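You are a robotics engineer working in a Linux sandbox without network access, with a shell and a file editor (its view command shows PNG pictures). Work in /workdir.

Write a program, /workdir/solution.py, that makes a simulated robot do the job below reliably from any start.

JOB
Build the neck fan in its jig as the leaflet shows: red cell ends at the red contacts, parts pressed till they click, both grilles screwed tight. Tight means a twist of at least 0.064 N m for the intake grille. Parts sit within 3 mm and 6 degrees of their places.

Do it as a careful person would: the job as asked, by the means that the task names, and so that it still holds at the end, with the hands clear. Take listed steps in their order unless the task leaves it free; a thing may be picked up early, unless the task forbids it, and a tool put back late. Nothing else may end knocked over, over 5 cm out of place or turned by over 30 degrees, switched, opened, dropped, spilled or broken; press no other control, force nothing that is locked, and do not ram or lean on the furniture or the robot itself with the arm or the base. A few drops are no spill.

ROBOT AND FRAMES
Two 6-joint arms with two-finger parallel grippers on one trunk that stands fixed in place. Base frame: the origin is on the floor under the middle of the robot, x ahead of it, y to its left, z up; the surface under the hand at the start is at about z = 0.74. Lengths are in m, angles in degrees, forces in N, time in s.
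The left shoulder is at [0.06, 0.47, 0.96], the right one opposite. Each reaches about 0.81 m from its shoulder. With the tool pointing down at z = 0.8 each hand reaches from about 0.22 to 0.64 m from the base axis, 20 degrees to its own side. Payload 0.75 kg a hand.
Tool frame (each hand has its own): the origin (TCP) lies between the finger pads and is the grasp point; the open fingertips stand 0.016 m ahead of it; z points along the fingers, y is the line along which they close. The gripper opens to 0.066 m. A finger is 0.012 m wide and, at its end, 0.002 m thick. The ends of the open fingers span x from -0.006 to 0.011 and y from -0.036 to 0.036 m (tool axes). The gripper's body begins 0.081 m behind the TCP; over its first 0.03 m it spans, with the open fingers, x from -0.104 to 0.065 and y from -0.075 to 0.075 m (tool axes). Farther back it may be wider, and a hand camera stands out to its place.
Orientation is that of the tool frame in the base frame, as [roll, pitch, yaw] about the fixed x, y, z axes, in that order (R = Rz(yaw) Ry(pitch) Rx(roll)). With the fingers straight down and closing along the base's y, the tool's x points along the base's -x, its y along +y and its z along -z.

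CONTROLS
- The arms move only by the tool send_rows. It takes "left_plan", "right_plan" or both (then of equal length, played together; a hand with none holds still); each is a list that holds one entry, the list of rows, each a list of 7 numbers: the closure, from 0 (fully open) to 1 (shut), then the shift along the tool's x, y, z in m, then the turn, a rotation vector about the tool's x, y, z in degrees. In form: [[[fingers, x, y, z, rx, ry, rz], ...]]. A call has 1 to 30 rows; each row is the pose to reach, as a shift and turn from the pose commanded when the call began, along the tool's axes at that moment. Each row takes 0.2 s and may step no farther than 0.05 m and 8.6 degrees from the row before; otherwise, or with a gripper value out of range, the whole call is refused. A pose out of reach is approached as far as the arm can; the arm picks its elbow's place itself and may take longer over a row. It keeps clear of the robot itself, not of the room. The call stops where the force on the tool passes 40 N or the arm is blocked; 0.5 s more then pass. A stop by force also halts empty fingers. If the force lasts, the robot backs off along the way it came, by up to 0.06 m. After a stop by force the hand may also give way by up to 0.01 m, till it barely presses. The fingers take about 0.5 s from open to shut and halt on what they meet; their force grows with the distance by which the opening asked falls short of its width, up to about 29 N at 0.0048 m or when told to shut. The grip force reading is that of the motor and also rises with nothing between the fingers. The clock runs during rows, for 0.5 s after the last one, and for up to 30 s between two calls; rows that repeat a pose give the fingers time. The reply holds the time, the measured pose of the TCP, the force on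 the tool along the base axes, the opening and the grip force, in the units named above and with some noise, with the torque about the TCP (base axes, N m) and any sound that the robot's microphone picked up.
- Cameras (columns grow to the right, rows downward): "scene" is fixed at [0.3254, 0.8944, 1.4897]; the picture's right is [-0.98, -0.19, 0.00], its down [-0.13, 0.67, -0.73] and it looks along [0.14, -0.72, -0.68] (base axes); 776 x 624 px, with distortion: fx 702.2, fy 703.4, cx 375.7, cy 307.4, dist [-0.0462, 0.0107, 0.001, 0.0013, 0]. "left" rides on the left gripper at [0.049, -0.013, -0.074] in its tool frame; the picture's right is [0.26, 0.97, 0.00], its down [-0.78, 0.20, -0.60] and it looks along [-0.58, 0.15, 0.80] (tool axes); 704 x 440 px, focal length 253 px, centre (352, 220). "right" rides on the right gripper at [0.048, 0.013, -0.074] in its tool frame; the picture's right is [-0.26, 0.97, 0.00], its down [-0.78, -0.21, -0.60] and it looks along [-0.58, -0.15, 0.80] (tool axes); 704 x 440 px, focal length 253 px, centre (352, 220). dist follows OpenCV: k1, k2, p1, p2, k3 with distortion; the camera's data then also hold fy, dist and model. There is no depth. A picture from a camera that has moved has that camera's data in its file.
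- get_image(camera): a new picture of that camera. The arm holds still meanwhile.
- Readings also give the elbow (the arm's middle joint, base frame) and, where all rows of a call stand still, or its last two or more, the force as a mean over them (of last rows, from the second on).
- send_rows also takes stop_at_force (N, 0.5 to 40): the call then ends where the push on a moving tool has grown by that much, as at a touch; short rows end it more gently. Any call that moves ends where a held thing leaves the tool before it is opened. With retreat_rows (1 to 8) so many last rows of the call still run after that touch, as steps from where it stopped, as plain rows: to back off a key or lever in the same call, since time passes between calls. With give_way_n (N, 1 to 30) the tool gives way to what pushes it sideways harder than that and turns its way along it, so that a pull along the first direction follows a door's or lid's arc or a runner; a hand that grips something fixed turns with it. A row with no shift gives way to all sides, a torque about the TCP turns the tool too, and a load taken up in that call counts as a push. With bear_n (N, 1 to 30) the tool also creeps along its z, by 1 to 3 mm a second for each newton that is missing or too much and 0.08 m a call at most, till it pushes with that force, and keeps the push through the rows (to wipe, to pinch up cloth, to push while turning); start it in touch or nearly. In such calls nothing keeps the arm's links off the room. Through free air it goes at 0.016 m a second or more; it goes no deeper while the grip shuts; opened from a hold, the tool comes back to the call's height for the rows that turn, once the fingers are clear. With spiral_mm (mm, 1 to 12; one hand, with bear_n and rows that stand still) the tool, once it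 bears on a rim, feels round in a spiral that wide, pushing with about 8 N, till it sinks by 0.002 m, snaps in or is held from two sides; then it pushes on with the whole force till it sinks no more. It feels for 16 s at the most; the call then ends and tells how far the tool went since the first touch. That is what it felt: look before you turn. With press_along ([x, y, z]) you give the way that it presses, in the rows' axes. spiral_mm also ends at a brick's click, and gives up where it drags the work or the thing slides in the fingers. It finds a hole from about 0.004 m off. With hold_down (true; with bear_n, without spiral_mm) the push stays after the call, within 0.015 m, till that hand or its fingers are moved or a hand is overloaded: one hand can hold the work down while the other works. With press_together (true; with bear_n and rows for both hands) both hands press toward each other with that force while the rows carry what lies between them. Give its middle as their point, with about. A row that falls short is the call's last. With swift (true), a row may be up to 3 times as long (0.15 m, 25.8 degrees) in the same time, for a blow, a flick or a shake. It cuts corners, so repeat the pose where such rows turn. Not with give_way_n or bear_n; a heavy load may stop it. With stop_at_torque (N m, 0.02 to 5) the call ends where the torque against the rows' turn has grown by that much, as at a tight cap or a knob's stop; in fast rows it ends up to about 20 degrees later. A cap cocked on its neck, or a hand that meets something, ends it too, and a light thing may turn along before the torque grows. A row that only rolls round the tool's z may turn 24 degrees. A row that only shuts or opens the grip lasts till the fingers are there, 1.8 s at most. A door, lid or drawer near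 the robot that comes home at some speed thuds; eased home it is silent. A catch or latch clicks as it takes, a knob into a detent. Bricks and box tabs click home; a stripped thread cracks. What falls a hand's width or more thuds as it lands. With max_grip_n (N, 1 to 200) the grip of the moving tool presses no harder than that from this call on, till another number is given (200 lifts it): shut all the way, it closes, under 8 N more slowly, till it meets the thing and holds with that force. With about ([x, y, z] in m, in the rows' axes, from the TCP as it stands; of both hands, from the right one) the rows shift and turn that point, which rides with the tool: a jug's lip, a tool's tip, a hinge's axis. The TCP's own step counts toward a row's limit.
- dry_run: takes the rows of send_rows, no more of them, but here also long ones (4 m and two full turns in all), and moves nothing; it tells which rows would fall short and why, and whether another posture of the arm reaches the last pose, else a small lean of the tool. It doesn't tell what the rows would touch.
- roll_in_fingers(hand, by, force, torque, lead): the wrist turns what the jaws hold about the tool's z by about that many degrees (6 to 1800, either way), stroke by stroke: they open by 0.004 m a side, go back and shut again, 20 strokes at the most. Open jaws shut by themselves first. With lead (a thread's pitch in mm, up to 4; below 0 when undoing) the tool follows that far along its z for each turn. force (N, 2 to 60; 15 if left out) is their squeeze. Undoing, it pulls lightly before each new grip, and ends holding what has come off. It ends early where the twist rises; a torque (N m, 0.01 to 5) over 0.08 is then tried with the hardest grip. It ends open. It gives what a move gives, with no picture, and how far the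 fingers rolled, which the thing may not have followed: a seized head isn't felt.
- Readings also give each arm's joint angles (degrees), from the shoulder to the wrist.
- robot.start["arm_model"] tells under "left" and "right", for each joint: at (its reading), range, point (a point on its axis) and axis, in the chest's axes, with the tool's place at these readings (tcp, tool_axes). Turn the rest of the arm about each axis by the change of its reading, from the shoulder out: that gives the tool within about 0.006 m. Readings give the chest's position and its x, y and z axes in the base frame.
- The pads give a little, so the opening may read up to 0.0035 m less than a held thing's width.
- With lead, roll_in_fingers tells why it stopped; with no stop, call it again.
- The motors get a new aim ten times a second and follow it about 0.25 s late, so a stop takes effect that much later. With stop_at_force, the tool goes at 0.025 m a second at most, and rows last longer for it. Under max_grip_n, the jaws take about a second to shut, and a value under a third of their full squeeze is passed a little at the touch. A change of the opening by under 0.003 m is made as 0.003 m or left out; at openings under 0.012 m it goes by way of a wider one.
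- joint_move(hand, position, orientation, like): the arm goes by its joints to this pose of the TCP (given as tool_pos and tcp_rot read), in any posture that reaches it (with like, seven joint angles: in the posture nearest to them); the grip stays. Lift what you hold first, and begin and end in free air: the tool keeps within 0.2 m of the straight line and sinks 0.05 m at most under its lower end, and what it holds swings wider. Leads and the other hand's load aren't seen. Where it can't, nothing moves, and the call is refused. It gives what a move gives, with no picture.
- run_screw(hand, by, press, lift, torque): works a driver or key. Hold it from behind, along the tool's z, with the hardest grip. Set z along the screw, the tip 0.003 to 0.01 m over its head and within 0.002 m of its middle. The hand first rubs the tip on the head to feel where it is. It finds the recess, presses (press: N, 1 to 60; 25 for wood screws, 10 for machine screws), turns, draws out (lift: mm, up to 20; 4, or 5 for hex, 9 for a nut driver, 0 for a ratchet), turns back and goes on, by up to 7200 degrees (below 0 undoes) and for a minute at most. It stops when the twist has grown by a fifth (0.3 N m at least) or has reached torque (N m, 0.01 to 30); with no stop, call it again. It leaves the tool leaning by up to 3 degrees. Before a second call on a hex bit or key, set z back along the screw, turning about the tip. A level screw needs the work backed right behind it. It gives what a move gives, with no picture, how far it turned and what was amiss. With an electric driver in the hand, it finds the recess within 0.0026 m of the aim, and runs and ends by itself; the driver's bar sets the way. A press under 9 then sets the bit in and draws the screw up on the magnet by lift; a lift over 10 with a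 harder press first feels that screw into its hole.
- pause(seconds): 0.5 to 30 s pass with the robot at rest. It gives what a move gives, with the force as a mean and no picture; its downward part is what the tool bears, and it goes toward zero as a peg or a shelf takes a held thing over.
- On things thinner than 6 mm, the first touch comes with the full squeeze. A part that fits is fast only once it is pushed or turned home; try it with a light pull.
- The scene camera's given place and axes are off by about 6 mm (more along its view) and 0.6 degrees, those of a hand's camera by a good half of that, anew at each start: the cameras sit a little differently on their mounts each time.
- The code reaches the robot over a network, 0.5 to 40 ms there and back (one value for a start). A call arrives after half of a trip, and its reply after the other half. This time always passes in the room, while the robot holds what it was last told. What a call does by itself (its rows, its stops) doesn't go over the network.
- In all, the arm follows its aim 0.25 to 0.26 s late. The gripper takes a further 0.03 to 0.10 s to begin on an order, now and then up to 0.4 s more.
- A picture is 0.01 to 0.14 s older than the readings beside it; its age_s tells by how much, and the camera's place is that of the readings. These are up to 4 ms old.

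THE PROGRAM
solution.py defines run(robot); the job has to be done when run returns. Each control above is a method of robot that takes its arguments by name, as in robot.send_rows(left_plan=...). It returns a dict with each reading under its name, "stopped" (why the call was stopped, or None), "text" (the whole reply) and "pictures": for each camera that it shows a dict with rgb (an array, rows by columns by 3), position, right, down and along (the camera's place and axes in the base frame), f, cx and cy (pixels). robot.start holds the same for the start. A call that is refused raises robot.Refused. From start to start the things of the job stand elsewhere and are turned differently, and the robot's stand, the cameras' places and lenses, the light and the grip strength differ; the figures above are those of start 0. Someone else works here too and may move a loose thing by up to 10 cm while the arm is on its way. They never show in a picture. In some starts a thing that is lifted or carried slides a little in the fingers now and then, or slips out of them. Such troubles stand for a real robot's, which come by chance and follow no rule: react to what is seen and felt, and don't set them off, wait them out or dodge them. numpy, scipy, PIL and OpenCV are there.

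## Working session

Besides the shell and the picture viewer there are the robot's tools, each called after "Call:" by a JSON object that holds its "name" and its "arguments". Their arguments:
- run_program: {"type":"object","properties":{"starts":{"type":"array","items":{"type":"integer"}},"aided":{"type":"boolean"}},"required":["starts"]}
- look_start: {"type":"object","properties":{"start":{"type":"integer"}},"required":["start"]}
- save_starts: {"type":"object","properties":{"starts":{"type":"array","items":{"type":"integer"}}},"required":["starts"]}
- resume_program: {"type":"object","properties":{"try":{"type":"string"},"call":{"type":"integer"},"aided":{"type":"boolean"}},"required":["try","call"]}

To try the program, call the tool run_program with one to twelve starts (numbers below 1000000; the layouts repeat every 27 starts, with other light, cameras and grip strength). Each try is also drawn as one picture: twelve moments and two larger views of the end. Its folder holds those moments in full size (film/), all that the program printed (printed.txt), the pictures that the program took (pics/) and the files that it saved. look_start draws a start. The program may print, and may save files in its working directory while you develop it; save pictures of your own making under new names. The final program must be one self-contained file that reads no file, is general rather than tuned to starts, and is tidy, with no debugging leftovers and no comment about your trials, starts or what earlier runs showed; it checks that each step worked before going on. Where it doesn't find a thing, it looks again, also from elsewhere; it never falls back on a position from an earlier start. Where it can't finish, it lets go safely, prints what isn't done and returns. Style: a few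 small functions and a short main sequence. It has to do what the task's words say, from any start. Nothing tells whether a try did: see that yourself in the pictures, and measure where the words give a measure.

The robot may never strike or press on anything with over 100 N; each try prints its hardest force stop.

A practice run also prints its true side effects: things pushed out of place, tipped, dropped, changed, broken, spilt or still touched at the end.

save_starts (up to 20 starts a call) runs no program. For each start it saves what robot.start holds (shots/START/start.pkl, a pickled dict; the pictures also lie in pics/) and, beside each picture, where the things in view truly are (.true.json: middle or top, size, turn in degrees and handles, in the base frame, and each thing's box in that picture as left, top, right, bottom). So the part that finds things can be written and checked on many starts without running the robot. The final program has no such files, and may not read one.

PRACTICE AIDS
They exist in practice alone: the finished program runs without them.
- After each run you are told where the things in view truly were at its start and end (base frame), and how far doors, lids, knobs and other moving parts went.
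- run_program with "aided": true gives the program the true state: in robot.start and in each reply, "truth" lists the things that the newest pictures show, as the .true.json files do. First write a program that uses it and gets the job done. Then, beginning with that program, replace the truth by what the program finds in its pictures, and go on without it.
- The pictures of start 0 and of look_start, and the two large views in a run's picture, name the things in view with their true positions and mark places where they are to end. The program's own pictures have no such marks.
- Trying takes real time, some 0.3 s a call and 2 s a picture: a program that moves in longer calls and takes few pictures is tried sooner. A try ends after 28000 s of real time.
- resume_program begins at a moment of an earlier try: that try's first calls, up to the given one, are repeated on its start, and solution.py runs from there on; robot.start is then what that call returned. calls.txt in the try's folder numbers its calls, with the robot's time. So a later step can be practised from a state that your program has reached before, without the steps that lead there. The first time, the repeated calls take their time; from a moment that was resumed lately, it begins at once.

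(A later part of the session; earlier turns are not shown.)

```bash
cd /workdir && cat > tab.py <<'E'
import json,glob,pickle,collections
import numpy as np
D=collections.defaultdict(list)
for s in range(30):
    seen={}
    for c in ('scene','left','right'):
        for t in json.load(open(f'shots/{s}/pics/000_{c}.true.json'))['things']:
            seen[(t['name'],tuple(t['centre']))]=t
    st=pickle.load(open(f'shots/{s}/start.pkl','rb'))
    print(s,len(seen),st['left_tool_pos'],st['right_tool_pos'],st['chest position'],np.round(st['pictures']['scene']['position'],2),st['arm_model']['left']['point'][1], list(st['pictures']))
    for t in seen.values(): D[t['name']].append((s,t))
for n,L in D.items():
    print(n,L[0][1]['size'], set(k for _,t in L for k in t))
    print('  ',' | '.join(f"{s}:{t['centre'][0]:.2f},{t['centre'][1]:.2f},{t['centre'][2]:.3f},{t['yaw']:.0f},{t['tilt']}" for s,t in L))
E
python3 tab.py
```

```text
0 16 [0.3252, 0.1393, 1.0076] [0.2663, -0.1121, 1.0622] [-0.0001, 0.0001, 0.96] [0.33 0.89 1.49] [0.06, 0.47, 0.0] ['scene', 'right', 'left']
1 16 [0.3294, 0.1295, 1.0399] [0.3093, -0.1713, 1.0526] [0.0001, -0.0, 0.96] [0.15 0.78 1.49] [0.06, 0.47, 0.0] ['scene', 'right', 'left']
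2 16 [0.3885, 0.1523, 0.9764] [0.3154, -0.1594, 1.0724] [-0.0001, 0.0, 0.9599] [-0.07 -0.84  1.76] [0.06, 0.47, 0.0] ['scene', 'right', 'left']
3 16 [0.2767, 0.0833, 1.0816] [0.4153, -0.2671, 1.0208] [-0.0002, 0.0001, 0.9599] [0.17 0.76 1.36] [0.06, 0.47, 0.0] ['scene', 'right', 'left']
4 16 [0.3503, 0.0377, 0.9759] [0.3747, -0.2956, 1.0672] [-0.0001, -0.0001, 0.96] [0.22 0.81 1.47] [0.06, 0.47, 0.0] ['scene', 'right', 'left']
5 16 [0.3718, 0.4427, 0.9913] [0.2859, 0.0196, 0.9854] [-0.0001, 0.0001, 0.9599] [-0.2   0.75  1.99] [0.06, 0.47, 0.0] ['scene', 'right', 'left']
6 16 [0.2742, 0.0918, 1.0623] [0.4079, -0.2734, 1.0072] [-0.0001, -0.0, 0.9601] [0.01 0.91 1.4 ] [0.06, 0.47, 0.0] ['scene', 'right', 'left']
7 16 [0.4119, 0.3681, 0.9981] [0.2826, -0.059, 1.0487] [0.0, -0.0, 0.96] [ 0.36 -0.61  1.39] [0.06, 0.47, 0.0] ['scene', 'right', 'left']
8 16 [0.3223, 0.1468, 1.0139] [0.3237, -0.1409, 1.0023] [0.0, 0.0, 0.9599] [-0.09 -1.03  2.05] [0.06, 0.47, 0.0] ['scene', 'right', 'left']
9 16 [0.3248, 0.1392, 1.0283] [0.3886, -0.15, 0.976] [-0.0001, -0.0, 0.9599] [0.17 0.98 1.7 ] [0.06, 0.47, 0.0] ['scene', 'right', 'left']
10 16 [0.2801, 0.0755, 1.0658] [0.31, -0.1696, 1.085] [-0.0001, 0.0, 0.9599] [ 0.4  -0.73  1.41] [0.06, 0.47, 0.0] ['scene', 'right', 'left']
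11 16 [0.2886, 0.0103, 1.0457] [0.3793, -0.3915, 1.0106] [-0.0001, -0.0001, 0.96] [0.26 0.85 1.39] [0.06, 0.47, 0.0] ['scene', 'right', 'left']
12 16 [0.3503, 0.0331, 0.9535] [0.4178, -0.2995, 1.0291] [-0.0, 0.0, 0.9599] [ 0.27 -0.81  1.39] [0.06, 0.47, 0.0] ['scene', 'right', 'left']
13 16 [0.4136, 0.2401, 1.0179] [0.2779, -0.077, 1.0752] [-0.0001, -0.0001, 0.9597] [ 0.09 -0.76  1.17] [0.06, 0.47, 0.0] ['scene', 'right', 'left']
14 16 [0.3522, 0.2799, 0.986] [0.2822, -0.0564, 1.0421] [-0.0001, 0.0, 0.9598] [0.23 0.29 1.83] [0.06, 0.47, 0.0] ['scene', 'right', 'left']
15 16 [0.331, 0.124, 1.0231] [0.3814, -0.2324, 1.0416] [-0.0001, 0.0001, 0.9601] [ 0.11 -0.63  1.97] [0.06, 0.47, 0.0] ['scene', 'right', 'left']
16 16 [0.3527, 0.0102, 0.9798] [0.3781, -0.313, 1.0737] [-0.0, -0.0, 0.9599] [-0.21  0.49  1.53] [0.06, 0.47, 0.0] ['scene', 'right', 'left']
17 16 [0.2847, 0.0521, 1.0423] [0.4165, -0.2886, 0.9938] [0.0, 0.0002, 0.9599] [0.3  0.82 1.51] [0.06, 0.47, 0.0] ['scene', 'right', 'left']
18 16 [0.3178, 0.1561, 1.0421] [0.3901, -0.1458, 0.9763] [0.0, -0.0001, 0.9601] [0.19 0.77 1.56] [0.06, 0.47, 0.0] ['scene', 'right', 'left']
19 16 [0.3297, 0.1285, 1.0444] [0.2622, -0.1223, 1.0684] [-0.0001, -0.0002, 0.96] [-0.04 -0.87  1.8 ] [0.06, 0.47, 0.0] ['scene', 'right', 'left']
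20 16 [0.2828, 0.0629, 1.0772] [0.3555, -0.22, 1.0639] [-0.0, 0.0, 0.96] [ 0.01 -1.04  1.64] [0.06, 0.47, 0.0] ['scene', 'right', 'left']
21 16 [0.3307, 0.1241, 1.0079] [0.3321, -0.1184, 0.9881] [-0.0001, -0.0, 0.9601] [0.39 0.78 1.59] [0.06, 0.47, 0.0] ['scene', 'right', 'left']
22 16 [0.3269, 0.1354, 1.0209] [0.3323, -0.1187, 1.0102] [-0.0001, 0.0002, 0.96] [0.13 0.86 1.4 ] [0.06, 0.47, 0.0] ['scene', 'right', 'left']
23 16 [0.4022, 0.3915, 0.9825] [0.3505, -0.0072, 0.9525] [-0.0001, -0.0001, 0.9599] [0.27 1.09 1.42] [0.06, 0.47, 0.0] ['scene', 'right', 'left']
24 16 [0.423, 0.2595, 1.0239] [0.2796, -0.0706, 1.0361] [0.0001, -0.0, 0.96] [ 0.44 -0.71  1.41] [0.06, 0.47, 0.0] ['scene', 'right', 'left']
25 16 [0.3689, 0.1969, 1.0198] [0.3668, -0.1986, 0.9985] [-0.0, -0.0002, 0.9601] [-0.1   0.37  1.6 ] [0.06, 0.47, 0.0] ['scene', 'right', 'left']
26 16 [0.2774, 0.0832, 1.0589] [0.3107, -0.1692, 1.0749] [-0.0, 0.0001, 0.9601] [-0.25 -0.3   1.37] [0.06, 0.47, 0.0] ['scene', 'right', 'left']
27 16 [0.367, 0.2001, 1.0364] [0.3178, -0.1538, 1.0545] [-0.0, -0.0001, 0.9601] [-0.17 -0.3   1.42] [0.06, 0.47, 0.0] ['scene', 'right', 'left']
28 16 [0.2754, 0.0912, 1.0726] [0.3097, -0.1703, 1.0599] [-0.0001, -0.0, 0.96] [0.14 0.72 1.55] [0.06, 0.47, 0.0] ['scene', 'right', 'left']
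29 16 [0.3395, 0.0983, 1.0163] [0.3392, -0.2436, 1.0103] [-0.0, -0.0001, 0.9599] [-0.26  0.71  1.89] [0.06, 0.47, 0.0] ['scene', 'right', 'left']
blower motor [0.022, 0.022, 0.01] {'centre', 'size', 'foot_top_z', 'yaw', 'box', 'name', 'tilt'}
   0:0.44,-0.10,0.745,-173,0 | 0:0.39,-0.11,0.745,-4,0 | 1:0.32,0.09,0.745,175,0 | 1:0.36,-0.13,0.745,153,0 | 2:0.50,-0.11,0.745,146,0 | 2:0.30,-0.21,0.745,-140,0 | 3:0.43,-0.26,0.745,158,0 | 3:0.35,-0.23,0.745,-94,0 | 4:0.30,-0.36,0.745,75,0 | 4:0.32,-0.02,0.745,-90,0 | 5:0.54,-0.15,0.745,-128,0 | 5:0.34,0.08,0.745,8,0 | 6:0.65,-0.11,0.745,89,0 | 6:0.29,0.07,0.745,-135,0 | 7:0.36,-0.12,0.745,-72,0 | 7:0.26,0.06,0.745,33,0 | 8:0.23,-0.14,0.745,140,0 | 8:0.57,-0.15,0.745,134,0 | 9:0.37,0.01,0.745,-179,0 | 9:0.35,-0.20,0.745,-49,0 | 10:0.47,-0.10,0.745,-64,0 | 10:0.45,-0.32,0.745,-148,0 | 11:0.45,-0.35,0.745,171,0 | 11:0.47,-0.29,0.745,114,0 | 12:0.28,-0.09,0.745,-180,0 | 12:0.41,-0.26,0.745,130,0 | 13:0.25,0.24,0.745,23,0 | 13:0.29,-0.12,0.745,-101,0 | 14:0.34,0.06,0.745,5,0 | 14:0.38,-0.01,0.745,-89,0 | 15:0.31,0.03,0.745,-122,0 | 15:0.60,-0.15,0.745,-83,0 | 16:0.24,-0.02,0.745,167,0 | 16:0.45,-0.34,0.745,-1,0 | 17:0.29,0.01,0.745,-166,0 | 17:0.36,-0.20,0.745,118,0 | 18:0.57,-0.14,0.745,160,0 | 18:0.42,-0.13,0.745,-157,0 | 19:0.31,-0.13,0.745,165,0 | 19:0.35,-0.33,0.745,22,0 | 20:0.32,-0.11,0.745,169,0 | 20:0.46,-0.39,0.745,49,0 | 21:0.48,-0.23,0.745,-79,0 | 21:0.35,0.02,0.745,123,0 | 22:0.43,0.11,0.745,93,0 | 22:0.46,-0.05,0.745,-80,0 | 23:0.32,0.14,0.745,70,0 | 23:0.29,0.24,0.745,-159,0 | 24:0.33,-0.09,0.745,-54,0 | 24:0.40,-0.26,0.745,0,0 | 25:0.33,-0.07,0.745,172,0 | 25:0.32,-0.14,0.745,151,0 | 26:0.33,0.08,0.745,-85,0 | 26:0.38,-0.10,0.745,-7,0 | 27:0.44,-0.10,0.745,-173,0 | 27:0.39,-0.11,0.745,-4,0 | 28:0.32,0.09,0.745,175,0 |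 28:0.36,-0.13,0.745,153,0 | 29:0.50,-0.11,0.745,146,0 | 29:0.30,-0.21,0.745,-140,0
white impeller [0.044, 0.044, 0.019] {'centre', 'size', 'foot_top_z', 'yaw', 'box', 'name', 'tilt'}
   0:0.32,0.05,0.749,-104,0 | 0:0.28,-0.10,0.749,-135,0 | 1:0.42,-0.36,0.749,-112,0 | 1:0.34,-0.32,0.749,1,0 | 2:0.32,-0.13,0.749,173,0 | 2:0.41,-0.20,0.749,155,0 | 3:0.39,-0.17,0.749,-76,0 | 3:0.46,-0.33,0.749,17,0 | 4:0.35,-0.21,0.749,-95,0 | 4:0.45,-0.21,0.749,-148,0 | 5:0.31,0.13,0.749,-90,0 | 5:0.33,-0.02,0.749,166,0 | 6:0.32,0.13,0.749,-60,0 | 6:0.39,-0.23,0.749,-112,0 | 7:0.49,-0.20,0.749,-146,0 | 7:0.34,-0.17,0.749,0,0 | 8:0.33,-0.13,0.749,38,0 | 8:0.22,0.12,0.749,-92,0 | 9:0.48,-0.32,0.749,85,0 | 9:0.45,-0.13,0.749,27,0 | 10:0.36,-0.24,0.749,-8,0 | 10:0.33,-0.01,0.749,-96,0 | 11:0.53,-0.12,0.749,-9,0 | 11:0.43,-0.09,0.749,12,0 | 12:0.34,-0.18,0.749,-87,0 | 12:0.37,-0.36,0.749,105,0 | 13:0.32,-0.23,0.749,-20,0 | 13:0.49,-0.29,0.749,101,0 | 14:0.53,-0.29,0.749,101,0 | 14:0.41,-0.31,0.749,-156,0 | 15:0.32,0.14,0.749,158,0 | 15:0.45,-0.35,0.749,-132,0 | 16:0.33,-0.12,0.749,43,0 | 16:0.34,-0.19,0.749,-65,0 | 17:0.24,-0.31,0.749,83,0 | 17:0.28,-0.18,0.749,121,0 | 18:0.26,-0.17,0.749,35,0 | 18:0.26,-0.10,0.749,70,0 | 19:0.30,-0.39,0.749,-151,0 | 19:0.52,-0.33,0.749,106,0 | 20:0.40,-0.19,0.749,-50,0 | 20:0.40,-0.32,0.749,96,0 | 21:0.36,-0.24,0.749,179,0 | 21:0.41,-0.14,0.749,-115,0 | 22:0.52,-0.15,0.749,-147,0 | 22:0.60,-0.03,0.749,86,0 | 23:0.36,-0.06,0.749,9,0 | 23:0.41,-0.15,0.749,-36,0 | 24:0.54,-0.30,0.749,-48,0 | 24:0.33,-0.02,0.749,176,0 | 25:0.28,-0.30,0.749,-92,0 | 25:0.41,-0.43,0.749,73,0 | 26:0.45,-0.11,0.749,104,0 | 26:0.37,-0.28,0.749,-121,0 | 27:0.32,0.05,0.749,-104,0 | 27:0.28,-0.10,0.749,-135,0 | 28:0.42,-0.36,0.749,-112,0 | 28:0.34,-0.32,0.749,1,0 | 29:0.32,-0.13,0.749,173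,0 | 29:0.41,-0.20,0.749,155,0
purple cell [0.018, 0.065, 0.018] {'centre', 'size', 'foot_top_z', 'yaw', 'box', 'name', 'tilt'}
   0:0.33,0.41,0.754,-107,8 | 0:0.31,0.37,0.754,-107,8 | 1:0.33,0.20,0.754,-108,8 | 1:0.32,0.16,0.754,-108,8 | 2:0.31,0.34,0.754,-92,8 | 2:0.31,0.30,0.754,-92,8 | 3:0.37,0.24,0.754,-89,8 | 3:0.38,0.20,0.754,-89,8 | 4:0.32,0.22,0.754,-69,8 | 4:0.33,0.18,0.754,-69,8 | 5:0.38,0.45,0.754,-102,8 | 5:0.37,0.41,0.754,-102,8 | 6:0.31,0.34,0.754,-68,8 | 6:0.32,0.30,0.754,-68,8 | 7:0.26,0.34,0.754,-80,8 | 7:0.27,0.29,0.754,-80,8 | 8:0.22,0.35,0.754,-87,8 | 8:0.22,0.31,0.754,-87,8 | 9:0.43,0.36,0.754,-120,8 | 9:0.41,0.33,0.754,-120,8 | 10:0.41,0.30,0.754,-78,8 | 10:0.42,0.26,0.754,-78,8 | 11:0.42,0.24,0.754,-107,8 | 11:0.41,0.19,0.754,-107,8 | 12:0.34,0.24,0.754,-88,8 | 12:0.35,0.19,0.754,-88,8 | 13:0.26,0.34,0.754,-83,8 | 13:0.26,0.30,0.754,-83,8 | 14:0.36,0.27,0.754,-87,8 | 14:0.36,0.23,0.754,-87,8 | 15:0.39,0.28,0.754,-66,8 | 15:0.41,0.24,0.754,-66,8 | 16:0.27,0.32,0.754,-88,8 | 16:0.27,0.28,0.754,-88,8 | 17:0.26,0.29,0.754,-76,8 | 17:0.27,0.24,0.754,-76,8 | 18:0.26,0.26,0.754,-90,8 | 18:0.26,0.22,0.754,-90,8 | 19:0.30,0.31,0.754,-99,8 | 19:0.30,0.26,0.754,-99,8 | 20:0.33,0.20,0.754,-117,8 | 20:0.31,0.16,0.754,-117,8 | 21:0.39,0.30,0.754,-89,8 | 21:0.39,0.25,0.754,-89,8 | 22:0.43,0.34,0.754,-62,8 | 22:0.45,0.30,0.754,-62,8 | 23:0.36,0.41,0.754,-83,8 | 23:0.36,0.37,0.754,-83,8 | 24:0.36,0.33,0.754,-60,8 | 24:0.39,0.29,0.754,-60,8 | 25:0.31,0.14,0.754,-63,8 | 25:0.33,0.10,0.754,-63,8 | 26:0.30,0.30,0.754,-82,8 | 26:0.31,0.26,0.754,-82,8 | 27:0.33,0.41,0.754,-107,8 | 27:0.31,0.37,0.754,-107,8 | 28:0.33,0.20,0.754,-108,8 | 28:0.32,0.16,0.754,-108,8 | 29:0.31,0.34,0.754,-92,8 | 29:0.31,0.30,0.754,-92,8
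charge board [0.023, 0.019, 0.016] {'centre', 'size', 'foot_top_z', 'yaw', 'box', 'name', 'tilt'}
   0:0.44,-0.03,0.748,-7,0 | 1:0.33,-0.01,0.748,19,0 | 2:0.36,0.25,0.748,-135,0 | 3:0.33,-0.10,0.748,-72,0 | 4:0.58,-0.16,0.748,-122,0 | 5:0.37,0.34,0.748,-30,0 | 6:0.32,-0.12,0.748,-92,0 | 7:0.27,0.17,0.748,-86,0 | 9:0.42,0.27,0.748,-115,0 | 10:0.33,0.11,0.748,-100,0 | 11:0.41,-0.15,0.748,67,0 | 12:0.30,0.12,0.748,150,0 | 13:0.35,0.33,0.748,22,0 | 14:0.51,0.35,0.748,-53,0 | 15:0.30,-0.23,0.748,157,0 | 16:0.24,-0.19,0.748,-155,0 | 17:0.43,-0.16,0.748,7,0 | 18:0.32,0.39,0.748,-48,0 | 19:0.40,0.21,0.748,-63,0 | 20:0.33,-0.03,0.748,23,0 | 21:0.34,0.08,0.748,-130,0 | 22:0.38,-0.02,0.748,8,0 | 23:0.29,0.30,0.748,28,0 | 24:0.32,0.21,0.748,-65,0 | 25:0.30,0.02,0.748,159,0 | 26:0.33,0.12,0.748,66,0 | 27:0.44,-0.03,0.748,-7,0 | 28:0.33,-0.01,0.748,19,0 | 29:0.36,0.25,0.748,-135,0
socket cover [0.062, 0.171, 0.019] {'centre', 'size', 'foot_top_z', 'yaw', 'box', 'name', 'tilt'}
   0:0.56,0.39,0.749,-77,0 | 1:0.58,0.24,0.749,-87,0 | 2:0.51,0.26,0.749,-90,0 | 3:0.57,0.21,0.749,-93,0 | 4:0.55,0.24,0.749,-123,0 | 5:0.54,0.35,0.749,-90,0 | 6:0.50,0.31,0.749,-82,0 | 7:0.51,0.40,0.749,-67,0 | 8:0.48,0.30,0.749,-96,0 | 9:0.60,0.26,0.749,-94,0 | 10:0.57,0.27,0.749,-93,0 | 11:0.64,0.26,0.749,-95,0 | 12:0.53,0.25,0.749,-98,0 | 13:0.55,0.31,0.749,-91,0 | 14:0.61,0.27,0.749,-75,0 | 15:0.56,0.23,0.749,-76,0 | 16:0.49,0.27,0.749,-107,0 | 17:0.53,0.26,0.749,-98,0 | 18:0.50,0.25,0.749,-75,0 | 19:0.55,0.44,0.749,-52,0 | 20:0.59,0.29,0.749,11,0 | 21:0.55,0.27,0.749,-85,0 | 22:0.62,0.31,0.749,-90,0 | 23:0.55,0.39,0.749,-68,0 | 24:0.54,0.32,0.749,-89,0 | 25:0.58,0.16,0.749,-167,0 | 26:0.33,0.45,0.749,-179,0 | 27:0.56,0.39,0.749,-77,0 | 28:0.58,0.24,0.749,-87,0 | 29:0.51,0.26,0.749,-90,0
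intake grille [0.048, 0.048, 0.01] {'centre', 'size', 'foot_top_z', 'yaw', 'box', 'name', 'tilt'}
   0:0.56,-0.01,0.745,-96,0 | 0:0.57,-0.11,0.745,-137,0 | 1:0.48,-0.17,0.745,127,0 | 1:0.46,-0.28,0.745,-88,0 | 2:0.49,-0.17,0.745,-92,0 | 2:0.34,-0.32,0.745,-15,0 | 3:0.52,-0.20,0.745,-75,0 | 3:0.56,-0.34,0.745,-82,0 | 4:0.47,-0.13,0.745,163,0 | 4:0.47,-0.32,0.745,-124,0 | 5:0.57,-0.01,0.745,-119,0 | 5:0.40,-0.03,0.745,-73,0 | 6:0.54,-0.07,0.745,5,0 | 6:0.48,-0.15,0.745,-97,0 | 7:0.47,-0.01,0.745,-34,0 | 7:0.28,-0.06,0.745,-114,0 | 8:0.39,-0.06,0.745,-79,0 | 8:0.45,-0.24,0.745,81,0 | 9:0.55,-0.13,0.745,172,0 | 9:0.46,-0.22,0.745,-70,0 | 10:0.55,-0.12,0.745,-92,0 | 10:0.53,-0.21,0.745,159,0 | 11:0.63,-0.13,0.745,-177,0 | 11:0.65,-0.24,0.745,-1,0 | 12:0.53,-0.21,0.745,179,0 | 12:0.58,-0.37,0.745,-81,0 | 13:0.43,-0.07,0.745,-84,0 | 13:0.36,-0.11,0.745,-178,0 | 14:0.64,-0.12,0.745,-62,0 | 14:0.49,-0.14,0.745,100,0 | 15:0.50,-0.16,0.745,-146,0 | 15:0.48,-0.25,0.745,-30,0 | 16:0.48,-0.12,0.745,-93,0 | 16:0.46,-0.25,0.745,-83,0 | 17:0.53,-0.13,0.745,-44,0 | 17:0.45,-0.26,0.745,82,0 | 18:0.34,-0.12,0.745,44,0 | 18:0.37,-0.27,0.745,120,0 | 19:0.53,-0.17,0.745,-79,0 | 19:0.59,-0.27,0.745,173,0 | 20:0.48,-0.15,0.745,-179,0 | 20:0.51,-0.25,0.745,-152,0 | 21:0.52,-0.14,0.745,-57,0 | 21:0.57,-0.24,0.745,-150,0 | 22:0.60,-0.10,0.745,172,0 | 22:0.60,-0.30,0.745,-173,0 | 23:0.46,-0.02,0.745,37,0 | 23:0.57,-0.04,0.745,3,0 | 24:0.54,-0.09,0.745,91,0 | 24:0.51,-0.20,0.745,-99,0 | 25:0.43,-0.25,0.745,117,0 | 25:0.42,-0.35,0.745,-140,0 | 26:0.46,-0.20,0.745,89,0 | 26:0.48,-0.27,0.745,100,0 | 27:0.56,-0.01,0.745,-96,0 | 27:0.57,-0.11,0.745,-137,0 | 28:0.48,-0.17,0.745,127,0 | 28:0.46,-0.28,0.745,-88,0 | 29:0.49,-0.17,0.745,-92,0 | 29:0.34,-0.32,0.745,-15,0
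switch board [0.023, 0.019, 0.026] {'centre', 'size', 'foot_top_z', 'yaw', 'box', 'name', 'tilt'}
   0:0.36,0.13,0.749,45,90 | 1:0.43,0.16,0.746,83,108 | 2:0.25,-0.28,0.746,-100,108 | 3:0.37,0.07,0.746,128,108 | 4:0.27,-0.10,0.746,-160,108 | 5:0.35,0.54,0.746,169,108 | 6:0.34,-0.01,0.746,-148,108 | 7:0.25,0.22,0.746,84,108 | 8:0.26,0.44,0.746,35,108 | 9:0.37,-0.10,0.746,-90,108 | 10:0.35,-0.09,0.746,33,108 | 11:0.56,-0.19,0.746,-79,108 | 12:0.45,-0.17,0.746,43,108 | 13:0.26,0.06,0.746,155,108 | 14:0.38,0.17,0.746,115,108 | 15:0.31,0.29,0.746,47,108 | 16:0.26,-0.23,0.746,-15,108 | 17:0.38,-0.14,0.746,106,108 | 18:0.31,0.01,0.746,139,108 | 19:0.24,0.20,0.746,140,108 | 20:0.51,0.26,0.746,65,108 | 21:0.32,0.16,0.746,-75,108 | 22:0.43,-0.11,0.746,12,108 | 23:0.55,0.02,0.746,-70,108 | 24:0.29,0.34,0.746,43,108 | 25:0.41,0.18,0.746,-88,108 | 26:0.36,0.00,0.746,124,108 | 27:0.36,0.13,0.749,45,90 | 28:0.43,0.16,0.746,83,108 | 29:0.25,-0.28,0.746,-100,108
button cover [0.062, 0.171, 0.019] {'centre', 'size', 'foot_top_z', 'yaw', 'box', 'name', 'tilt'}
   0:0.58,0.50,0.749,90,0 | 1:0.48,0.40,0.749,-33,0 | 2:0.45,0.42,0.749,-118,0 | 3:0.59,0.34,0.749,-107,0 | 4:0.61,0.38,0.749,92,0 | 5:0.53,0.58,0.749,21,0 | 6:0.52,0.48,0.749,12,0 | 7:0.40,0.58,0.749,-101,0 | 8:0.49,0.39,0.749,-88,0 | 9:0.64,0.37,0.749,93,0 | 10:0.56,0.46,0.749,147,0 | 11:0.56,0.42,0.749,-49,0 | 12:0.47,0.34,0.749,-90,0 | 13:0.41,0.48,0.749,-108,0 | 14:0.70,0.43,0.749,-43,0 | 15:0.46,0.43,0.749,-141,0 | 16:0.46,0.44,0.749,59,0 | 17:0.47,0.41,0.749,144,0 | 18:0.56,0.43,0.749,-125,0 | 19:0.46,0.31,0.749,-90,0 | 20:0.42,0.39,0.749,20,0 | 21:0.56,0.45,0.749,-24,0 | 22:0.69,0.45,0.749,-152,0 | 23:0.57,0.57,0.749,119,0 | 24:0.50,0.51,0.749,152,0 | 25:0.52,0.32,0.749,95,0 | 26:0.56,0.39,0.749,-20,0 | 27:0.58,0.50,0.749,90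,0 | 28:0.48,0.40,0.749,-33,0 | 29:0.45,0.42,0.749,-118,0
orange button [0.014, 0.014, 0.01] {'centre', 'size', 'foot_top_z', 'yaw', 'box', 'name', 'tilt'}
   0:0.35,-0.06,0.745,125,0 | 1:0.27,-0.14,0.745,65,0 | 2:0.28,-0.02,0.745,13,0 | 3:0.36,0.12,0.745,-9,0 | 4:0.30,0.11,0.745,-117,0 | 5:0.26,-0.03,0.745,91,0 | 6:0.31,-0.15,0.745,-94,0 | 7:0.36,-0.04,0.745,-56,0 | 8:0.23,-0.20,0.745,-178,0 | 9:0.59,-0.19,0.745,-53,0 | 10:0.39,-0.19,0.745,-106,0 | 11:0.46,-0.23,0.745,-42,0 | 12:0.30,-0.26,0.745,27,0 | 13:0.48,-0.21,0.745,138,0 | 14:0.39,-0.09,0.745,25,0 | 15:0.30,-0.11,0.745,-143,0 | 16:0.27,0.06,0.745,102,0 | 17:0.64,-0.12,0.745,-14,0 | 18:0.48,-0.08,0.745,-138,0 | 19:0.26,0.09,0.745,-105,0 | 20:0.66,-0.11,0.745,88,0 | 21:0.37,-0.03,0.745,-106,0 | 22:0.40,0.07,0.745,152,0 | 23:0.30,-0.04,0.745,78,0 | 24:0.48,-0.11,0.745,-99,0 | 25:0.44,0.11,0.745,-45,0 | 26:0.34,-0.20,0.745,-3,0 | 27:0.35,-0.06,0.745,125,0 | 28:0.27,-0.14,0.745,65,0 | 29:0.28,-0.02,0.745,13,0
neck pad [0.148, 0.059, 0.014] {'centre', 'size', 'foot_top_z', 'yaw', 'box', 'name', 'tilt'}
   0:0.67,-0.09,0.747,89,0 | 1:0.58,-0.29,0.747,-81,0 | 2:0.58,-0.24,0.747,-102,0 | 3:0.66,-0.26,0.747,-100,0 | 4:0.67,-0.26,0.747,112,0 | 5:0.65,-0.14,0.747,-81,0 | 6:0.64,-0.20,0.747,19,0 | 7:0.49,-0.11,0.747,1,0 | 8:0.48,-0.12,0.747,-90,0 | 9:0.66,-0.21,0.747,83,0 | 10:0.65,-0.22,0.747,-112,0 | 11:0.75,-0.24,0.747,93,0 | 12:0.63,-0.21,0.747,78,0 | 13:0.58,-0.15,0.747,72,0 | 14:0.64,-0.25,0.747,59,0 | 15:0.61,-0.25,0.747,174,0 | 16:0.56,-0.21,0.747,-91,0 | 17:0.68,-0.19,0.747,170,0 | 18:0.52,-0.30,0.747,-64,0 | 19:0.46,-0.25,0.747,-2,0 | 20:0.64,-0.32,0.747,-112,0 | 21:0.65,-0.18,0.747,91,0 | 22:0.69,-0.12,0.747,-85,0 | 23:0.68,-0.11,0.747,75,0 | 24:0.65,-0.16,0.747,116,0 | 25:0.59,-0.36,0.747,-101,0 | 26:0.61,-0.16,0.747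,-104,0 | 27:0.67,-0.09,0.747,89,0 | 28:0.58,-0.29,0.747,-81,0 | 29:0.58,-0.24,0.747,-102,0
neck fan shell [0.194, 0.229, 0.034] {'centre', 'size', 'foot_top_z', 'yaw', 'box', 'name', 'tilt'}
   0:0.50,0.17,0.765,-90,0 | 1:0.50,0.02,0.765,-90,0 | 2:0.45,0.07,0.765,-90,0 | 3:0.55,0.02,0.765,-90,0 | 4:0.50,0.02,0.765,-90,0 | 5:0.50,0.17,0.765,-90,0 | 6:0.50,0.12,0.765,-90,0 | 7:0.45,0.17,0.765,-90,0 | 8:0.40,0.12,0.765,-90,0 | 9:0.55,0.07,0.765,-90,0 | 10:0.55,0.07,0.765,-90,0 | 11:0.60,0.07,0.765,-90,0 | 12:0.50,0.02,0.765,-90,0 | 13:0.45,0.12,0.765,-90,0 | 14:0.55,0.07,0.765,-90,0 | 15:0.50,0.02,0.765,-90,0 | 16:0.45,0.07,0.765,-90,0 | 17:0.45,0.07,0.765,-90,0 | 18:0.45,0.07,0.765,-90,0 | 19:0.45,0.02,0.765,-90,0 | 20:0.50,0.02,0.765,-90,0 | 21:0.55,0.07,0.765,-90,0 | 22:0.60,0.12,0.765,-90,0 | 23:0.50,0.17,0.765,-90,0 | 24:0.50,0.12,0.765,-90,0 | 25:0.50,-0.08,0.765,-90,0 | 26:0.50,0.07,0.765,-90,0 | 27:0.50,0.17,0.765,-90,0 | 28:0.50,0.02,0.765,-90,0 | 29:0.45,0.07,0.765,-90,0
cell cradle [0.088, 0.048, 0.008] {'centre', 'size', 'foot_top_z', 'yaw', 'box', 'name', 'tilt'}
   0:0.32,0.39,0.744,-107,0 | 1:0.32,0.18,0.744,-108,0 | 2:0.31,0.32,0.744,-92,0 | 3:0.38,0.22,0.744,-89,0 | 4:0.33,0.20,0.744,-69,0 | 5:0.38,0.43,0.744,-102,0 | 6:0.31,0.32,0.744,-68,0 | 7:0.26,0.32,0.744,-80,0 | 8:0.22,0.33,0.744,-87,0 | 9:0.42,0.34,0.744,-120,0 | 10:0.42,0.28,0.744,-78,0 | 11:0.41,0.22,0.744,-107,0 | 12:0.35,0.22,0.744,-88,0 | 13:0.26,0.32,0.744,-83,0 | 14:0.36,0.25,0.744,-87,0 | 15:0.40,0.26,0.744,-66,0 | 16:0.27,0.30,0.744,-88,0 | 17:0.27,0.27,0.744,-76,0 | 18:0.26,0.24,0.744,-90,0 | 19:0.30,0.29,0.744,-99,0 | 20:0.32,0.18,0.744,-117,0 | 21:0.39,0.28,0.744,-89,0 | 22:0.44,0.32,0.744,-62,0 | 23:0.36,0.39,0.744,-83,0 | 24:0.37,0.31,0.744,-60,0 | 25:0.32,0.12,0.744,-63,0 | 26:0.31,0.28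,0.744,-82,0 | 27:0.32,0.39,0.744,-107,0 | 28:0.32,0.18,0.744,-108,0 | 29:0.31,0.32,0.744,-92,0
leaflet [0.42, 0.193, 0.265] {'centre', 'size', 'foot_top_z', 'yaw', 'box', 'name', 'tilt'}
   8:0.71,0.11,0.873,-83,0
```

```bash
cd /workdir && mkdir -p dev && cat > dev/base.py <<'E'
import numpy as np, cv2, pickle, time
from scipy.spatial.transform import Rotation as Rot
np.set_printoptions(precision=4, suppress=True, linewidth=160)
DOWN = np.diag([-1., 1., -1.])
def Rz(a): return Rot.from_euler('z', a, degrees=True).as_matrix()
def Ry(a): return Rot.from_euler('y', a, degrees=True).as_matrix()
def Rx(a): return Rot.from_euler('x', a, degrees=True).as_matrix()
class Arm:
    def __init__(s, robot, side):
        s.robot, s.side = robot, side
        s.note(robot.start)
        s.cp, s.cR, s.g = s.p.copy(), s.R.copy(), 0.
    def note(s, r):
        s.r = r
        s.p = np.array(r[s.side + '_tool_pos'])
        s.R = Rot.from_euler('xyz', r[s.side + '_tcp_rot'], degrees=True).as_matrix()
        s.f = np.array(r[s.side + '_force'])
        s.w = r[s.side + '_gripper_width']
        s.q = np.array(r[s.side + '_joint angles'])
    def go(s, p, R=None, g=None, step=0.04, hold=0, **kw):
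        R = s.cR if R is None else R
        g = s.g if g is None else g
        d = s.cR.T @ (np.array(p) - s.cp)
        rv = Rot.from_matrix(s.cR.T @ R).as_rotvec(degrees=True)
        n = int(max(1, np.ceil(np.linalg.norm(d) / step), np.ceil(np.linalg.norm(rv) / 8)))
        rows = [[g, *(d * k / n), *(rv * k / n)] for k in range(1, n + 1)]
        rows += [rows[-1]] * hold
        r = s.robot.send_rows(**{s.side + '_plan': [[[float(x) for x in row] for row in rows]]}, **kw)
        s.note(r)
        s.cp, s.cR, s.g = np.array(p, float), R, g
        return r
    def rep(s, tag=''):
        print(tag, 'cmd', s.cp, 'err mm', (s.p - s.cp) * 1000, 'rot err', Rot.from_matrix(s.R @ s.cR.T).as_rotvec(degrees=True), 'f', s.f, 'w', s.w, 'q', s.q, s.r['stopped'])
E
cat dev/base.py > solution.py; cat >> solution.py <<'E'
def run(robot):
    print(robot.start.keys())
    print(robot.start['truth'])
    L = Arm(robot, 'left')
    r = L.go([0.5, 0.17, 1.0], Ry(-25) @ DOWN)
    print(r['text']); print(r.keys()); print(r['pictures'].keys())
    L.rep()
    r = robot.get_image(camera='left'); print(r['text']); print(r.keys())
    for y in (0.28, 0.16, 0.04):
        for x,z in ((0.68, 0.97),(0.62,0.88)):
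            L.go([x, y, z], Ry(-25) @ Rz(-15) @ DOWN); L.rep()
            r = robot.get_image(camera='left')
    L.go([0.5,0.17,1.0], DOWN); L.rep()
    for x,y in ((0.48,0.17),(0.44,0.11),(0.44,0.23),(0.52,0.11),(0.52,0.23)):
        L.go([x,y,0.85], DOWN); L.rep()
        r = robot.get_image(camera='left')
    r = robot.get_image(camera='scene')
E
```

```text
(no output)
```

Call:
{"name": "run_program", "arguments": {"starts": [0], "aided": true}}

```text
start 0: the program ran to its end; ended at 18 s after 26 calls; force stops 1, the hardest at 47 N; side effects: none; picture: runs/003_start0/film.png
truly, at the start (base frame, m): blower motor middle [0.441, -0.098, 0.745], turned -173.0 degrees; white impeller middle [0.315, 0.046, 0.749], turned -104.0 degrees; purple cell middle [0.327, 0.411, 0.754], turned -107.0 degrees; charge board middle [0.444, -0.025, 0.748], turned -7.0 degrees; socket cover middle [0.564, 0.391, 0.749], turned -77.0 degrees; intake grille middle [0.558, -0.009, 0.745], turned -96.0 degrees; blower motor middle [0.385, -0.108, 0.745], turned -4.0 degrees; white impeller middle [0.281, -0.102, 0.749], turned -135.0 degrees; purple cell middle [0.314, 0.369, 0.754], turned -107.0 degrees; switch board middle [0.361, 0.133, 0.749], turned 45.0 degrees; button cover middle [0.583, 0.501, 0.749], turned 90.0 degrees; intake grille middle [0.575, -0.114, 0.745], turned -137.0 degrees; orange button middle [0.351, -0.057, 0.745], turned 125.0 degrees; neck pad middle [0.665, -0.091, 0.747], turned 89.0 degrees; neck fan shell middle [0.503, 0.17, 0.765], turned -90.0 degrees; cell cradle middle [0.321, 0.391, 0.744], turned -107.0 degrees
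truly, at the end (base frame, m): blower motor middle [0.441, -0.098, 0.745], turned -173.0 degrees; white impeller middle [0.315, 0.046, 0.749], turned -104.0 degrees; purple cell middle [0.327, 0.411, 0.754], turned -107.0 degrees; charge board middle [0.444, -0.025, 0.748], turned -7.0 degrees; socket cover middle [0.564, 0.391, 0.749], turned -77.0 degrees; intake grille middle [0.558, -0.009, 0.745], turned -96.0 degrees; blower motor middle [0.385, -0.108, 0.745], turned -4.0 degrees; white impeller middle [0.281, -0.102, 0.749], turned -135.0 degrees; purple cell middle [0.314, 0.369, 0.754], turned -107.0 degrees; switch board middle [0.361, 0.133, 0.749], turned 45.0 degrees; button cover middle [0.583, 0.501, 0.749], turned 90.0 degrees; intake grille middle [0.575, -0.114, 0.745], turned -137.0 degrees; orange button middle [0.351, -0.057, 0.745], turned 125.0 degrees; neck pad middle [0.665, -0.091, 0.747], turned 89.0 degrees; cell cradle middle [0.321, 0.391, 0.744], turned -107.0 degrees; neck fan shell middle [0.504, 0.171, 0.765], turned -90.0 degrees
ment', 'right_gripper_width', 'right_finger_force', 'right_joint angles', 'right_elbow', "left joints allow a turn about the tool's z of", 'chest position', 'chest axes', 'truth', 'pictures'])
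dict_keys([])
 cmd [0.5  0.17 1.  ] err mm [-4.2 -0.5  0.9] rot err [-0.2747  0.9995  0.0756] f [-4.5  4.9 -1.5] w 0.066 q [ 40.2  21.6   0.   74.8 -16.5  65.6  44.8] None
taken
dict_keys(['stopped', 'text', 'taken', 'truth', 'pictures'])
 cmd [0.68 0.28 0.97] err mm [-1.3 -2.2 -5.4] rot err [-0.6714  0.9148  0.3749] f [-9.9  4.  -2.2] w 0.066 q [19.5 52.6  0.  27.4 -7.6 77.2  5.2] None
 cmd [0.62 0.28 0.88] err mm [ -2.8   2.1 -14.3] rot err [ 0.0249  1.653  -0.0203] f [ 8.7 -2.8 -2.2] w 0.066 q [ 21.5  38.6   0.   72.5 -11.3  47.6  12.4] None
 cmd [0.68 0.16 0.97] err mm [-20.   41.4 -32.7] rot err [-0.2905  0.91    0.3365] f [-5.3  2.3 -1.4] w 0.066 q [ 27.4  61.    0.   16.3 -10.8  81.2  12.3] None
 cmd [0.62 0.16 0.88] err mm [-17.7  38.3 -42.3] rot err [ 0.207   1.2871 -0.102 ] f [ 7.2 -4.3 -2.3] w 0.066 q [ 30.5  45.6   0.   65.3 -15.7  49.6  23.5] None
 cmd [0.68 0.04 0.97] err mm [-46.9  97.1 -75.8] rot err [-0.026   0.8334  0.357 ] f [-5.2  3.5  0.2] w 0.066 q [ 34.2  64.6   0.   17.5 -13.7  78.   20. ] None
 cmd [0.62 0.04 0.88] err mm [-50.2  96.3 -83.9] rot err [ 0.3546  1.1391 -0.0224] f [ 8.4 -6.1 -2.6] w 0.066 q [ 38.   51.1   0.   63.2 -19.7  48.5  33.7] None
 cmd [0.5  0.17 1.  ] err mm [-47.7  91.3 -76.5] rot err [ 0.0009  0.5    -0.2   ] f [ 5.5 -3.2 -1. ] w 0.066 q [27.9 20.7  0.  88.   0.3 71.7 27.5] None
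 cmd [0.48 0.17 0.85] err mm [-45.5  91.1 -64.4] rot err [-0.6007 -0.3989 -0.2021] f [ 1.2 -0.4  2.3] w 0.066 q [ 29.   30.8   0.  101.5   0.5  47.2  28.3] None
 cmd [0.44 0.11 0.85] err mm [-47.9  90.9 -66.3] rot err [-0.6007 -0.1979 -0.401 ] f [-0.4  0.3  1.8] w 0.066 q [ 38.9  30.9   0.  101.9   0.5  46.7  38.1] None
 cmd [0.44 0.23 0.85] err mm [-48.4  92.3 -75.2] rot err [-0.1995  0.6002 -0.099 ] f [ 3.9 -2.5 -3.1] w 0.066 q [ 23.8  24.3   0.  117.2   0.8  39.1  23.1] None
 cmd [0.52 0.11 0.85] err mm [-91.6 165.8 -69.2] rot err [ 2.5318  3.3754 -1.1737] f [1.5 1.7 4.5] w 0.0652 q [ 28.1  32.1   0.  100.3  -0.9  51.8  27.5] stopped in row 4 (left hand): the force on the tool passed its limit at 47 N (the readings are from after the stop); the commanded pose is now the measured one
 cmd [0.52 0.23 0.85] err mm [-91.4 159.5 -70.6] rot err [ 1.9219  3.688  -0.761 ] f [ 4.9 -2.4 -2.8] w 0.066 q [ 12.9  27.    0.  110.6  -1.4  46.5  13.1] None
```

```bash
cd /workdir/runs/003_start0 && ls . pics film && head -c 7000 printed.txt | cut -c1-1200 | tail -n +2 | head -40; cat calls.txt | cut -c1-200
```

```text
.:
calls.txt
film
film.png
pics
printed.txt
solution.py

film:
00_0s.png
01_0s.png
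02_6s.png
03_6s.png
04_12s.png
05_12s.png
06_18s.png
07_18s.png
08_18s.png
09_18s.png
10_18s.png
11_18s.png

pics:
000_left.json
000_left.png
000_right.json
000_right.png
000_scene.json
000_scene.png
002_left.json
002_left.png
004_left.json
004_left.png
006_left.json
006_left.png
009_left.json
009_left.png
011_left.json
011_left.png
013_left.json
013_left.png
015_left.json
015_left.png
019_left.json
019_left.png
021_left.json
021_left.png
023_left.json
023_left.png
025_left.json
025_left.png
028_left.json
028_left.png
029_scene.json
029_scene.png
[{'name': 'blower motor', 'centre': [0.441, -0.098, 0.745], 'size': [0.022, 0.022, 0.01], 'yaw': -173.0, 'tilt': 0, 'foot_top_z': [0.74, 0.75]}, {'name': 'white impeller', 'centre': [0.315, 0.046, 0.749], 'size': [0.044, 0.044, 0.019], 'yaw': -104.0, 'tilt': 0, 'foot_top_z': [0.74, 0.758]}, {'name': 'purple cell', 'centre': [0.327, 0.411, 0.754], 'size': [0.018, 0.065, 0.018], 'yaw': -107.0, 'tilt': 8, 'foot_top_z': [0.744, 0.765]}, {'name': 'charge board', 'centre': [0.444, -0.025, 0.748], 'size': [0.023, 0.019, 0.016], 'yaw': -7.0, 'tilt': 0, 'foot_top_z': [0.74, 0.756]}, {'name': 'socket cover', 'centre': [0.564, 0.391, 0.749], 'size': [0.062, 0.171, 0.019], 'yaw': -77.0, 'tilt': 0, 'foot_top_z': [0.74, 0.759]}, {'name': 'intake grille', 'centre': [0.558, -0.009, 0.745], 'size': [0.048, 0.048, 0.01], 'yaw': -96.0, 'tilt': 0, 'foot_top_z': [0.74, 0.75]}, {'name': 'blower motor', 'centre': [0.385, -0.108, 0.745], 'size': [0.022, 0.022, 0.01], 'yaw': -4.0, 'tilt': 0, 'foot_top_z': [0.74, 0.75]}, {'name': 'white impeller', 'centre': [0.281, -0.102, 0.749], 'size': [0.044, 0.044, 0.019], 'yaw': -135.0, 'tilt': 0, 'foot_top_z': [0.74, 0.758]}, {'name': 'purple cell', 'centre': [0.314,
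t: 1.6
left_tool_pos: [0.4958, 0.1695, 1.0009]
left_tcp_rot: [-179.7, 24.0, -179.8]
left_force: [-4.5, 4.9, -1.5]
left_moment: [0.0, 0.06, 0.11]
left_gripper_width: 0.066
left_finger_force: 0.1
left_joint angles: [40.2, 21.6, 0.0, 74.8, -16.5, 65.6, 44.8]
left_elbow: [0.1871, 0.3629, 1.2171]
right_tool_pos: [0.2666, -0.1118, 1.0621]
right_tcp_rot: [-179.1, -0.5, -179.7]
right_force: [0.2, 2.7, 1.1]
right_moment: [-0.06, 0.08, -0.01]
right_gripper_width: 0.066
right_finger_force: 0.0
right_joint angles: [60.0, 11.5, 0.0, 74.8, 0.0, 94.9, 59.7]
right_elbow: [0.1192, -0.368, 1.2419]
left joints allow a turn about the tool's z of: [220.0, -130.0]
chest position: [-0.0001, 0.0001, 0.96]
chest axes: [[1.0, 0.0, 0.0], [0.0, 1.0, 0.0], [0.0, 0.0, 1.0]]
dict_keys(['stopped', 'text', 't', 'left_tool_pos', 'left_tcp_rot', 'left_force', 'left_moment', 'left_gripper_width', 'left_finger_force', 'left_joint angles', 'left_elbow', 'right_tool_pos', 'right_tcp_rot', 'right_force', 'right_moment', 'right_gripper_width', 'right_finger_force', 'right_joint angles', 'right_elbow', "left joints allow a turn about the tool's z of", 'chest position', 'chest axes', 'truth', 'pictures'])
dict_keys([])
 cmd [0.5  0.17 1.  ] err mm [-4.2 -0.5  0.9] rot err [-0.2747  0.9995  0.0756] f [-4.5  4.9 -1.5] w 0.066 q [ 40.2  21.6   0.   74.8 -16.5  65.6  44.8] None
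taken
dict_keys(['stopped', 'text', 'taken', 'truth', 'pictures'])
 cmd [0.68 0.28 0.97] err mm [-1.3 -2.2 -5.4] rot err [-0.6714  0.9148  0.3749] f [-9.9  4.  -2.2] w 0.066 q [19.5 52.6  0.  27.4 -7.6 77.2  5.2] None
 cmd [0.62 0.28 0.88] err mm [ -2.8   2.1 -14.3] rot err [ 0.0249  1.653  -0.0203] f [ 8.7 -2.8 -2.2] w 0.066 q [ 21.5  38.6   0.   72.5 -11.3  47.6  12.4] None
 cmd [0.68 0.16 0.97] err mm [-20.   41.4 -32.7] rot err [-0.2905  0.91    0.3365] f [-5.3  2.3 -1.4] w 0.066 q [ 27.4  61.    0.   16.3 -10.8  81.2  12.3] None
 cmd [0.62 0.16 0.88] err mm [-17.7  38.3 -42.3] rot err [ 0.207   1.2871 -0.102 ] f [ 7.2 -4.3 -2.3] w 0.066 q [ 30.5  45.6   0.   65.3 -15.7  49.6  23.5] None
 cmd [0.68 0.04 0.97] err mm [-46.9  97.1 -75.8] rot err [-0.026   0.8334  0.357 ] f [-5.2  3.5  0.2] w 0.066 q [ 34.2  64.6   0.   17.5 -13.7  78.   20. ] None
 cmd [0.62 0.04 0.88] err mm [-50.2  96.3 -83.9] rot err [ 0.3546  1.1391 -0.0224] f [ 8.4 -6.1 -2.6] w 0.066 q [ 38.   51.1   0.   63.2 -19.7  48.5  33.7] None
 cmd [0.5  0.17 1.  ] err mm [-47.7  91.3 -76.5] rot err [ 0.0009  0.5    -0.2   ] f [ 5.5 -3.2 -1. ] w 0.066 q [27.9 20.7  0.  88.   0.3 71.7 27.5] None
 cmd [0.48 0.17 0.85] err mm [-45.5  91.1 -64.4] rot err [-0.6007 -0.3989 -0.2021] f [ 1.2 -0.4  2.3] w 0.066 q [ 29.   30.8   0.  101.5   0.5  47.2  28.3] None
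 cmd [0.44 0.11 0.85] err mm [-47.9  90.9 -66.3] rot err [-0.6007 -0.1979 -0.401 ] f [-0.4  0.3  1.8] w 0.066 q [ 38.9  30.9   0.  101.9   0.5  46.7  38.1] None
 cmd [0.44 0.23 0.85] err mm [-48.4  92.3 -75.2] rot err [-0.1995  0.6002 -0.099 ] f [ 3.9 -2.5 -3.1] w 0.066 q [ 23.8  24.3   0.  117.2   0.8  39.1  23.1] None
 cmd [0.52 0.11 0.85] err mm [-91.6 165.8 -69.2] rot err [ 2.5318  3.3754 -1.1737] f [1.5 1.7 4.5] w 0.0652 q [ 28.1  32.1   0.  100.3  -0.9  51.8  27.5] stopped in row 4 (left hand): the force on the tool passed its limit at 47 N (the readings are from after the stop); the commanded pose is now the measured one
 cmd [0.52 0.23 0.85] err mm [-91.4 159.5 -70.6] rot err [ 1.9219  3.688  -0.761 ] f [ 4.9 -2.4 -2.8] w 0.066 q [ 12.9  27.    0.  110.6  -1.4  46.5  13.1] None
1 1.6 s send_rows
2 1.6 s get_image
3 3.4 s send_rows
4 3.5 s get_image
5 4.7 s send_rows
6 4.7 s get_image
7 6.1 s send_rows
8 6.1 s get_image
9 7.5 s send_rows
10 7.5 s get_image
11 8.8 s send_rows
12 8.8 s get_image
13 10.1 s send_rows
14 10.1 s get_image
15 11.8 s send_rows
16 13.2 s send_rows
17 13.2 s get_image
18 14.1 s send_rows
19 14.1 s get_image
20 15.3 s send_rows
21 15.3 s get_image
22 16.6 s send_rows
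23 16.7 s get_image
24 17.8 s send_rows
25 17.8 s get_image
26 17.9 s get_image
```

View /workdir/runs/003_start0/film.png

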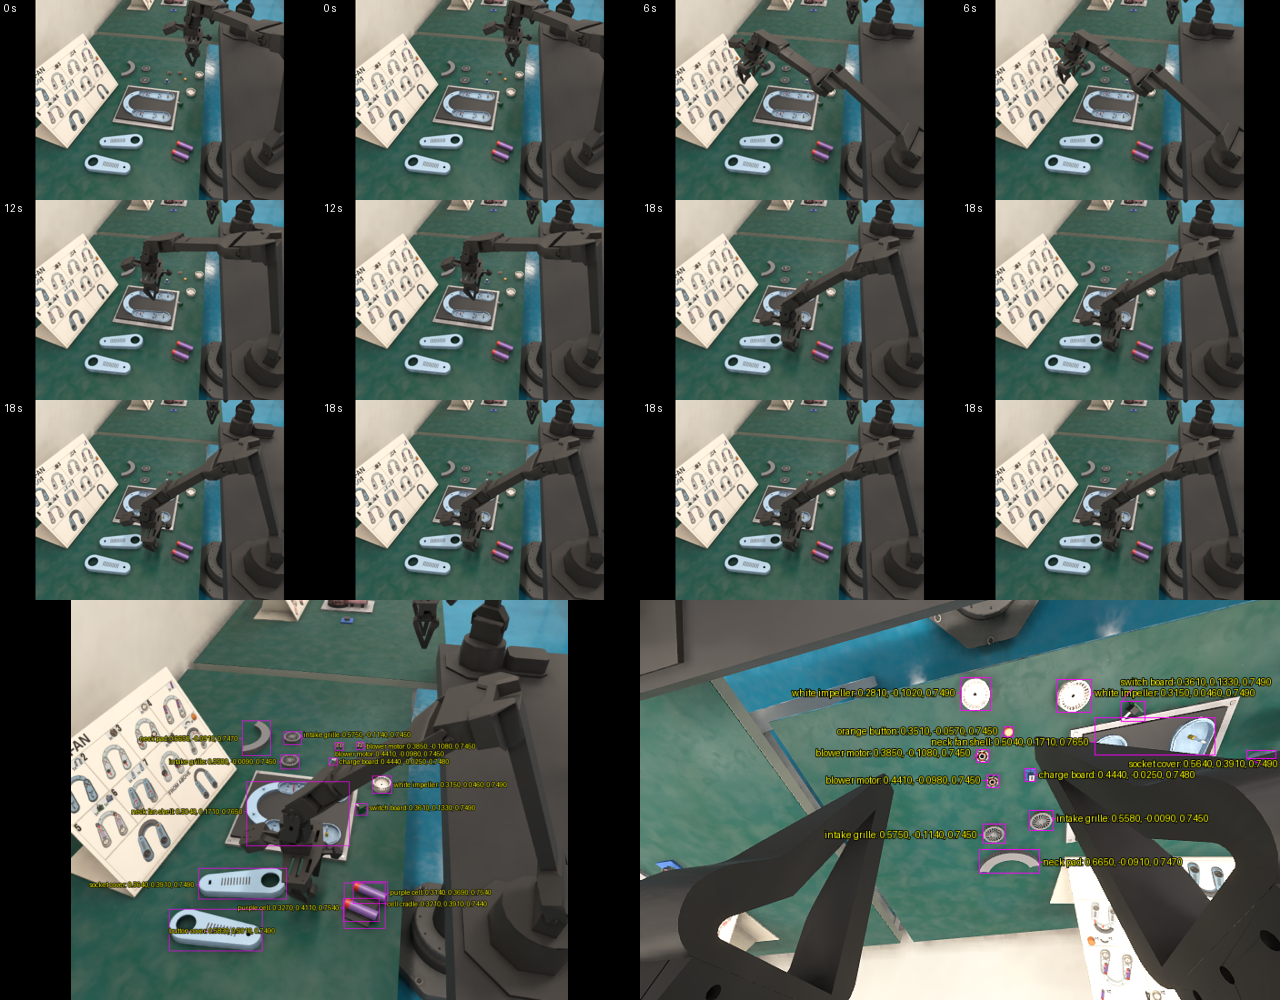

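```bash
cd /workdir && cat > dev/mont.py <<'E'
import sys
from PIL import Image, ImageDraw
# mont.py out cols scale rot files...
out,cols,sc,rot=sys.argv[1],int(sys.argv[2]),float(sys.argv[3]),int(sys.argv[4])
fs=sys.argv[5:]
ims=[Image.open(f).convert('RGB').rotate(rot,expand=True) for f in fs]
ims=[i.resize((int(i.width*sc),int(i.height*sc)),Image.LANCZOS) for i in ims]
w=max(i.width for i in ims);h=max(i.height for i in ims)
M=Image.new('RGB',(cols*w,-(-len(ims)//cols)*h))
for k,i in enumerate(ims):
    ImageDraw.Draw(i).text((3,3),fs[k].split('/')[-1],fill=(255,255,0))
    M.paste(i,((k%cols)*w,(k//cols)*h))
M.save(out)
E
P=runs/003_start0/pics; python3 dev/mont.py v/a.png 2 1.3 180 $P/002_left.png $P/004_left.png $P/006_left.png $P/009_left.png $P/011_left.png $P/013_left.png
```

```text
(no output)
```

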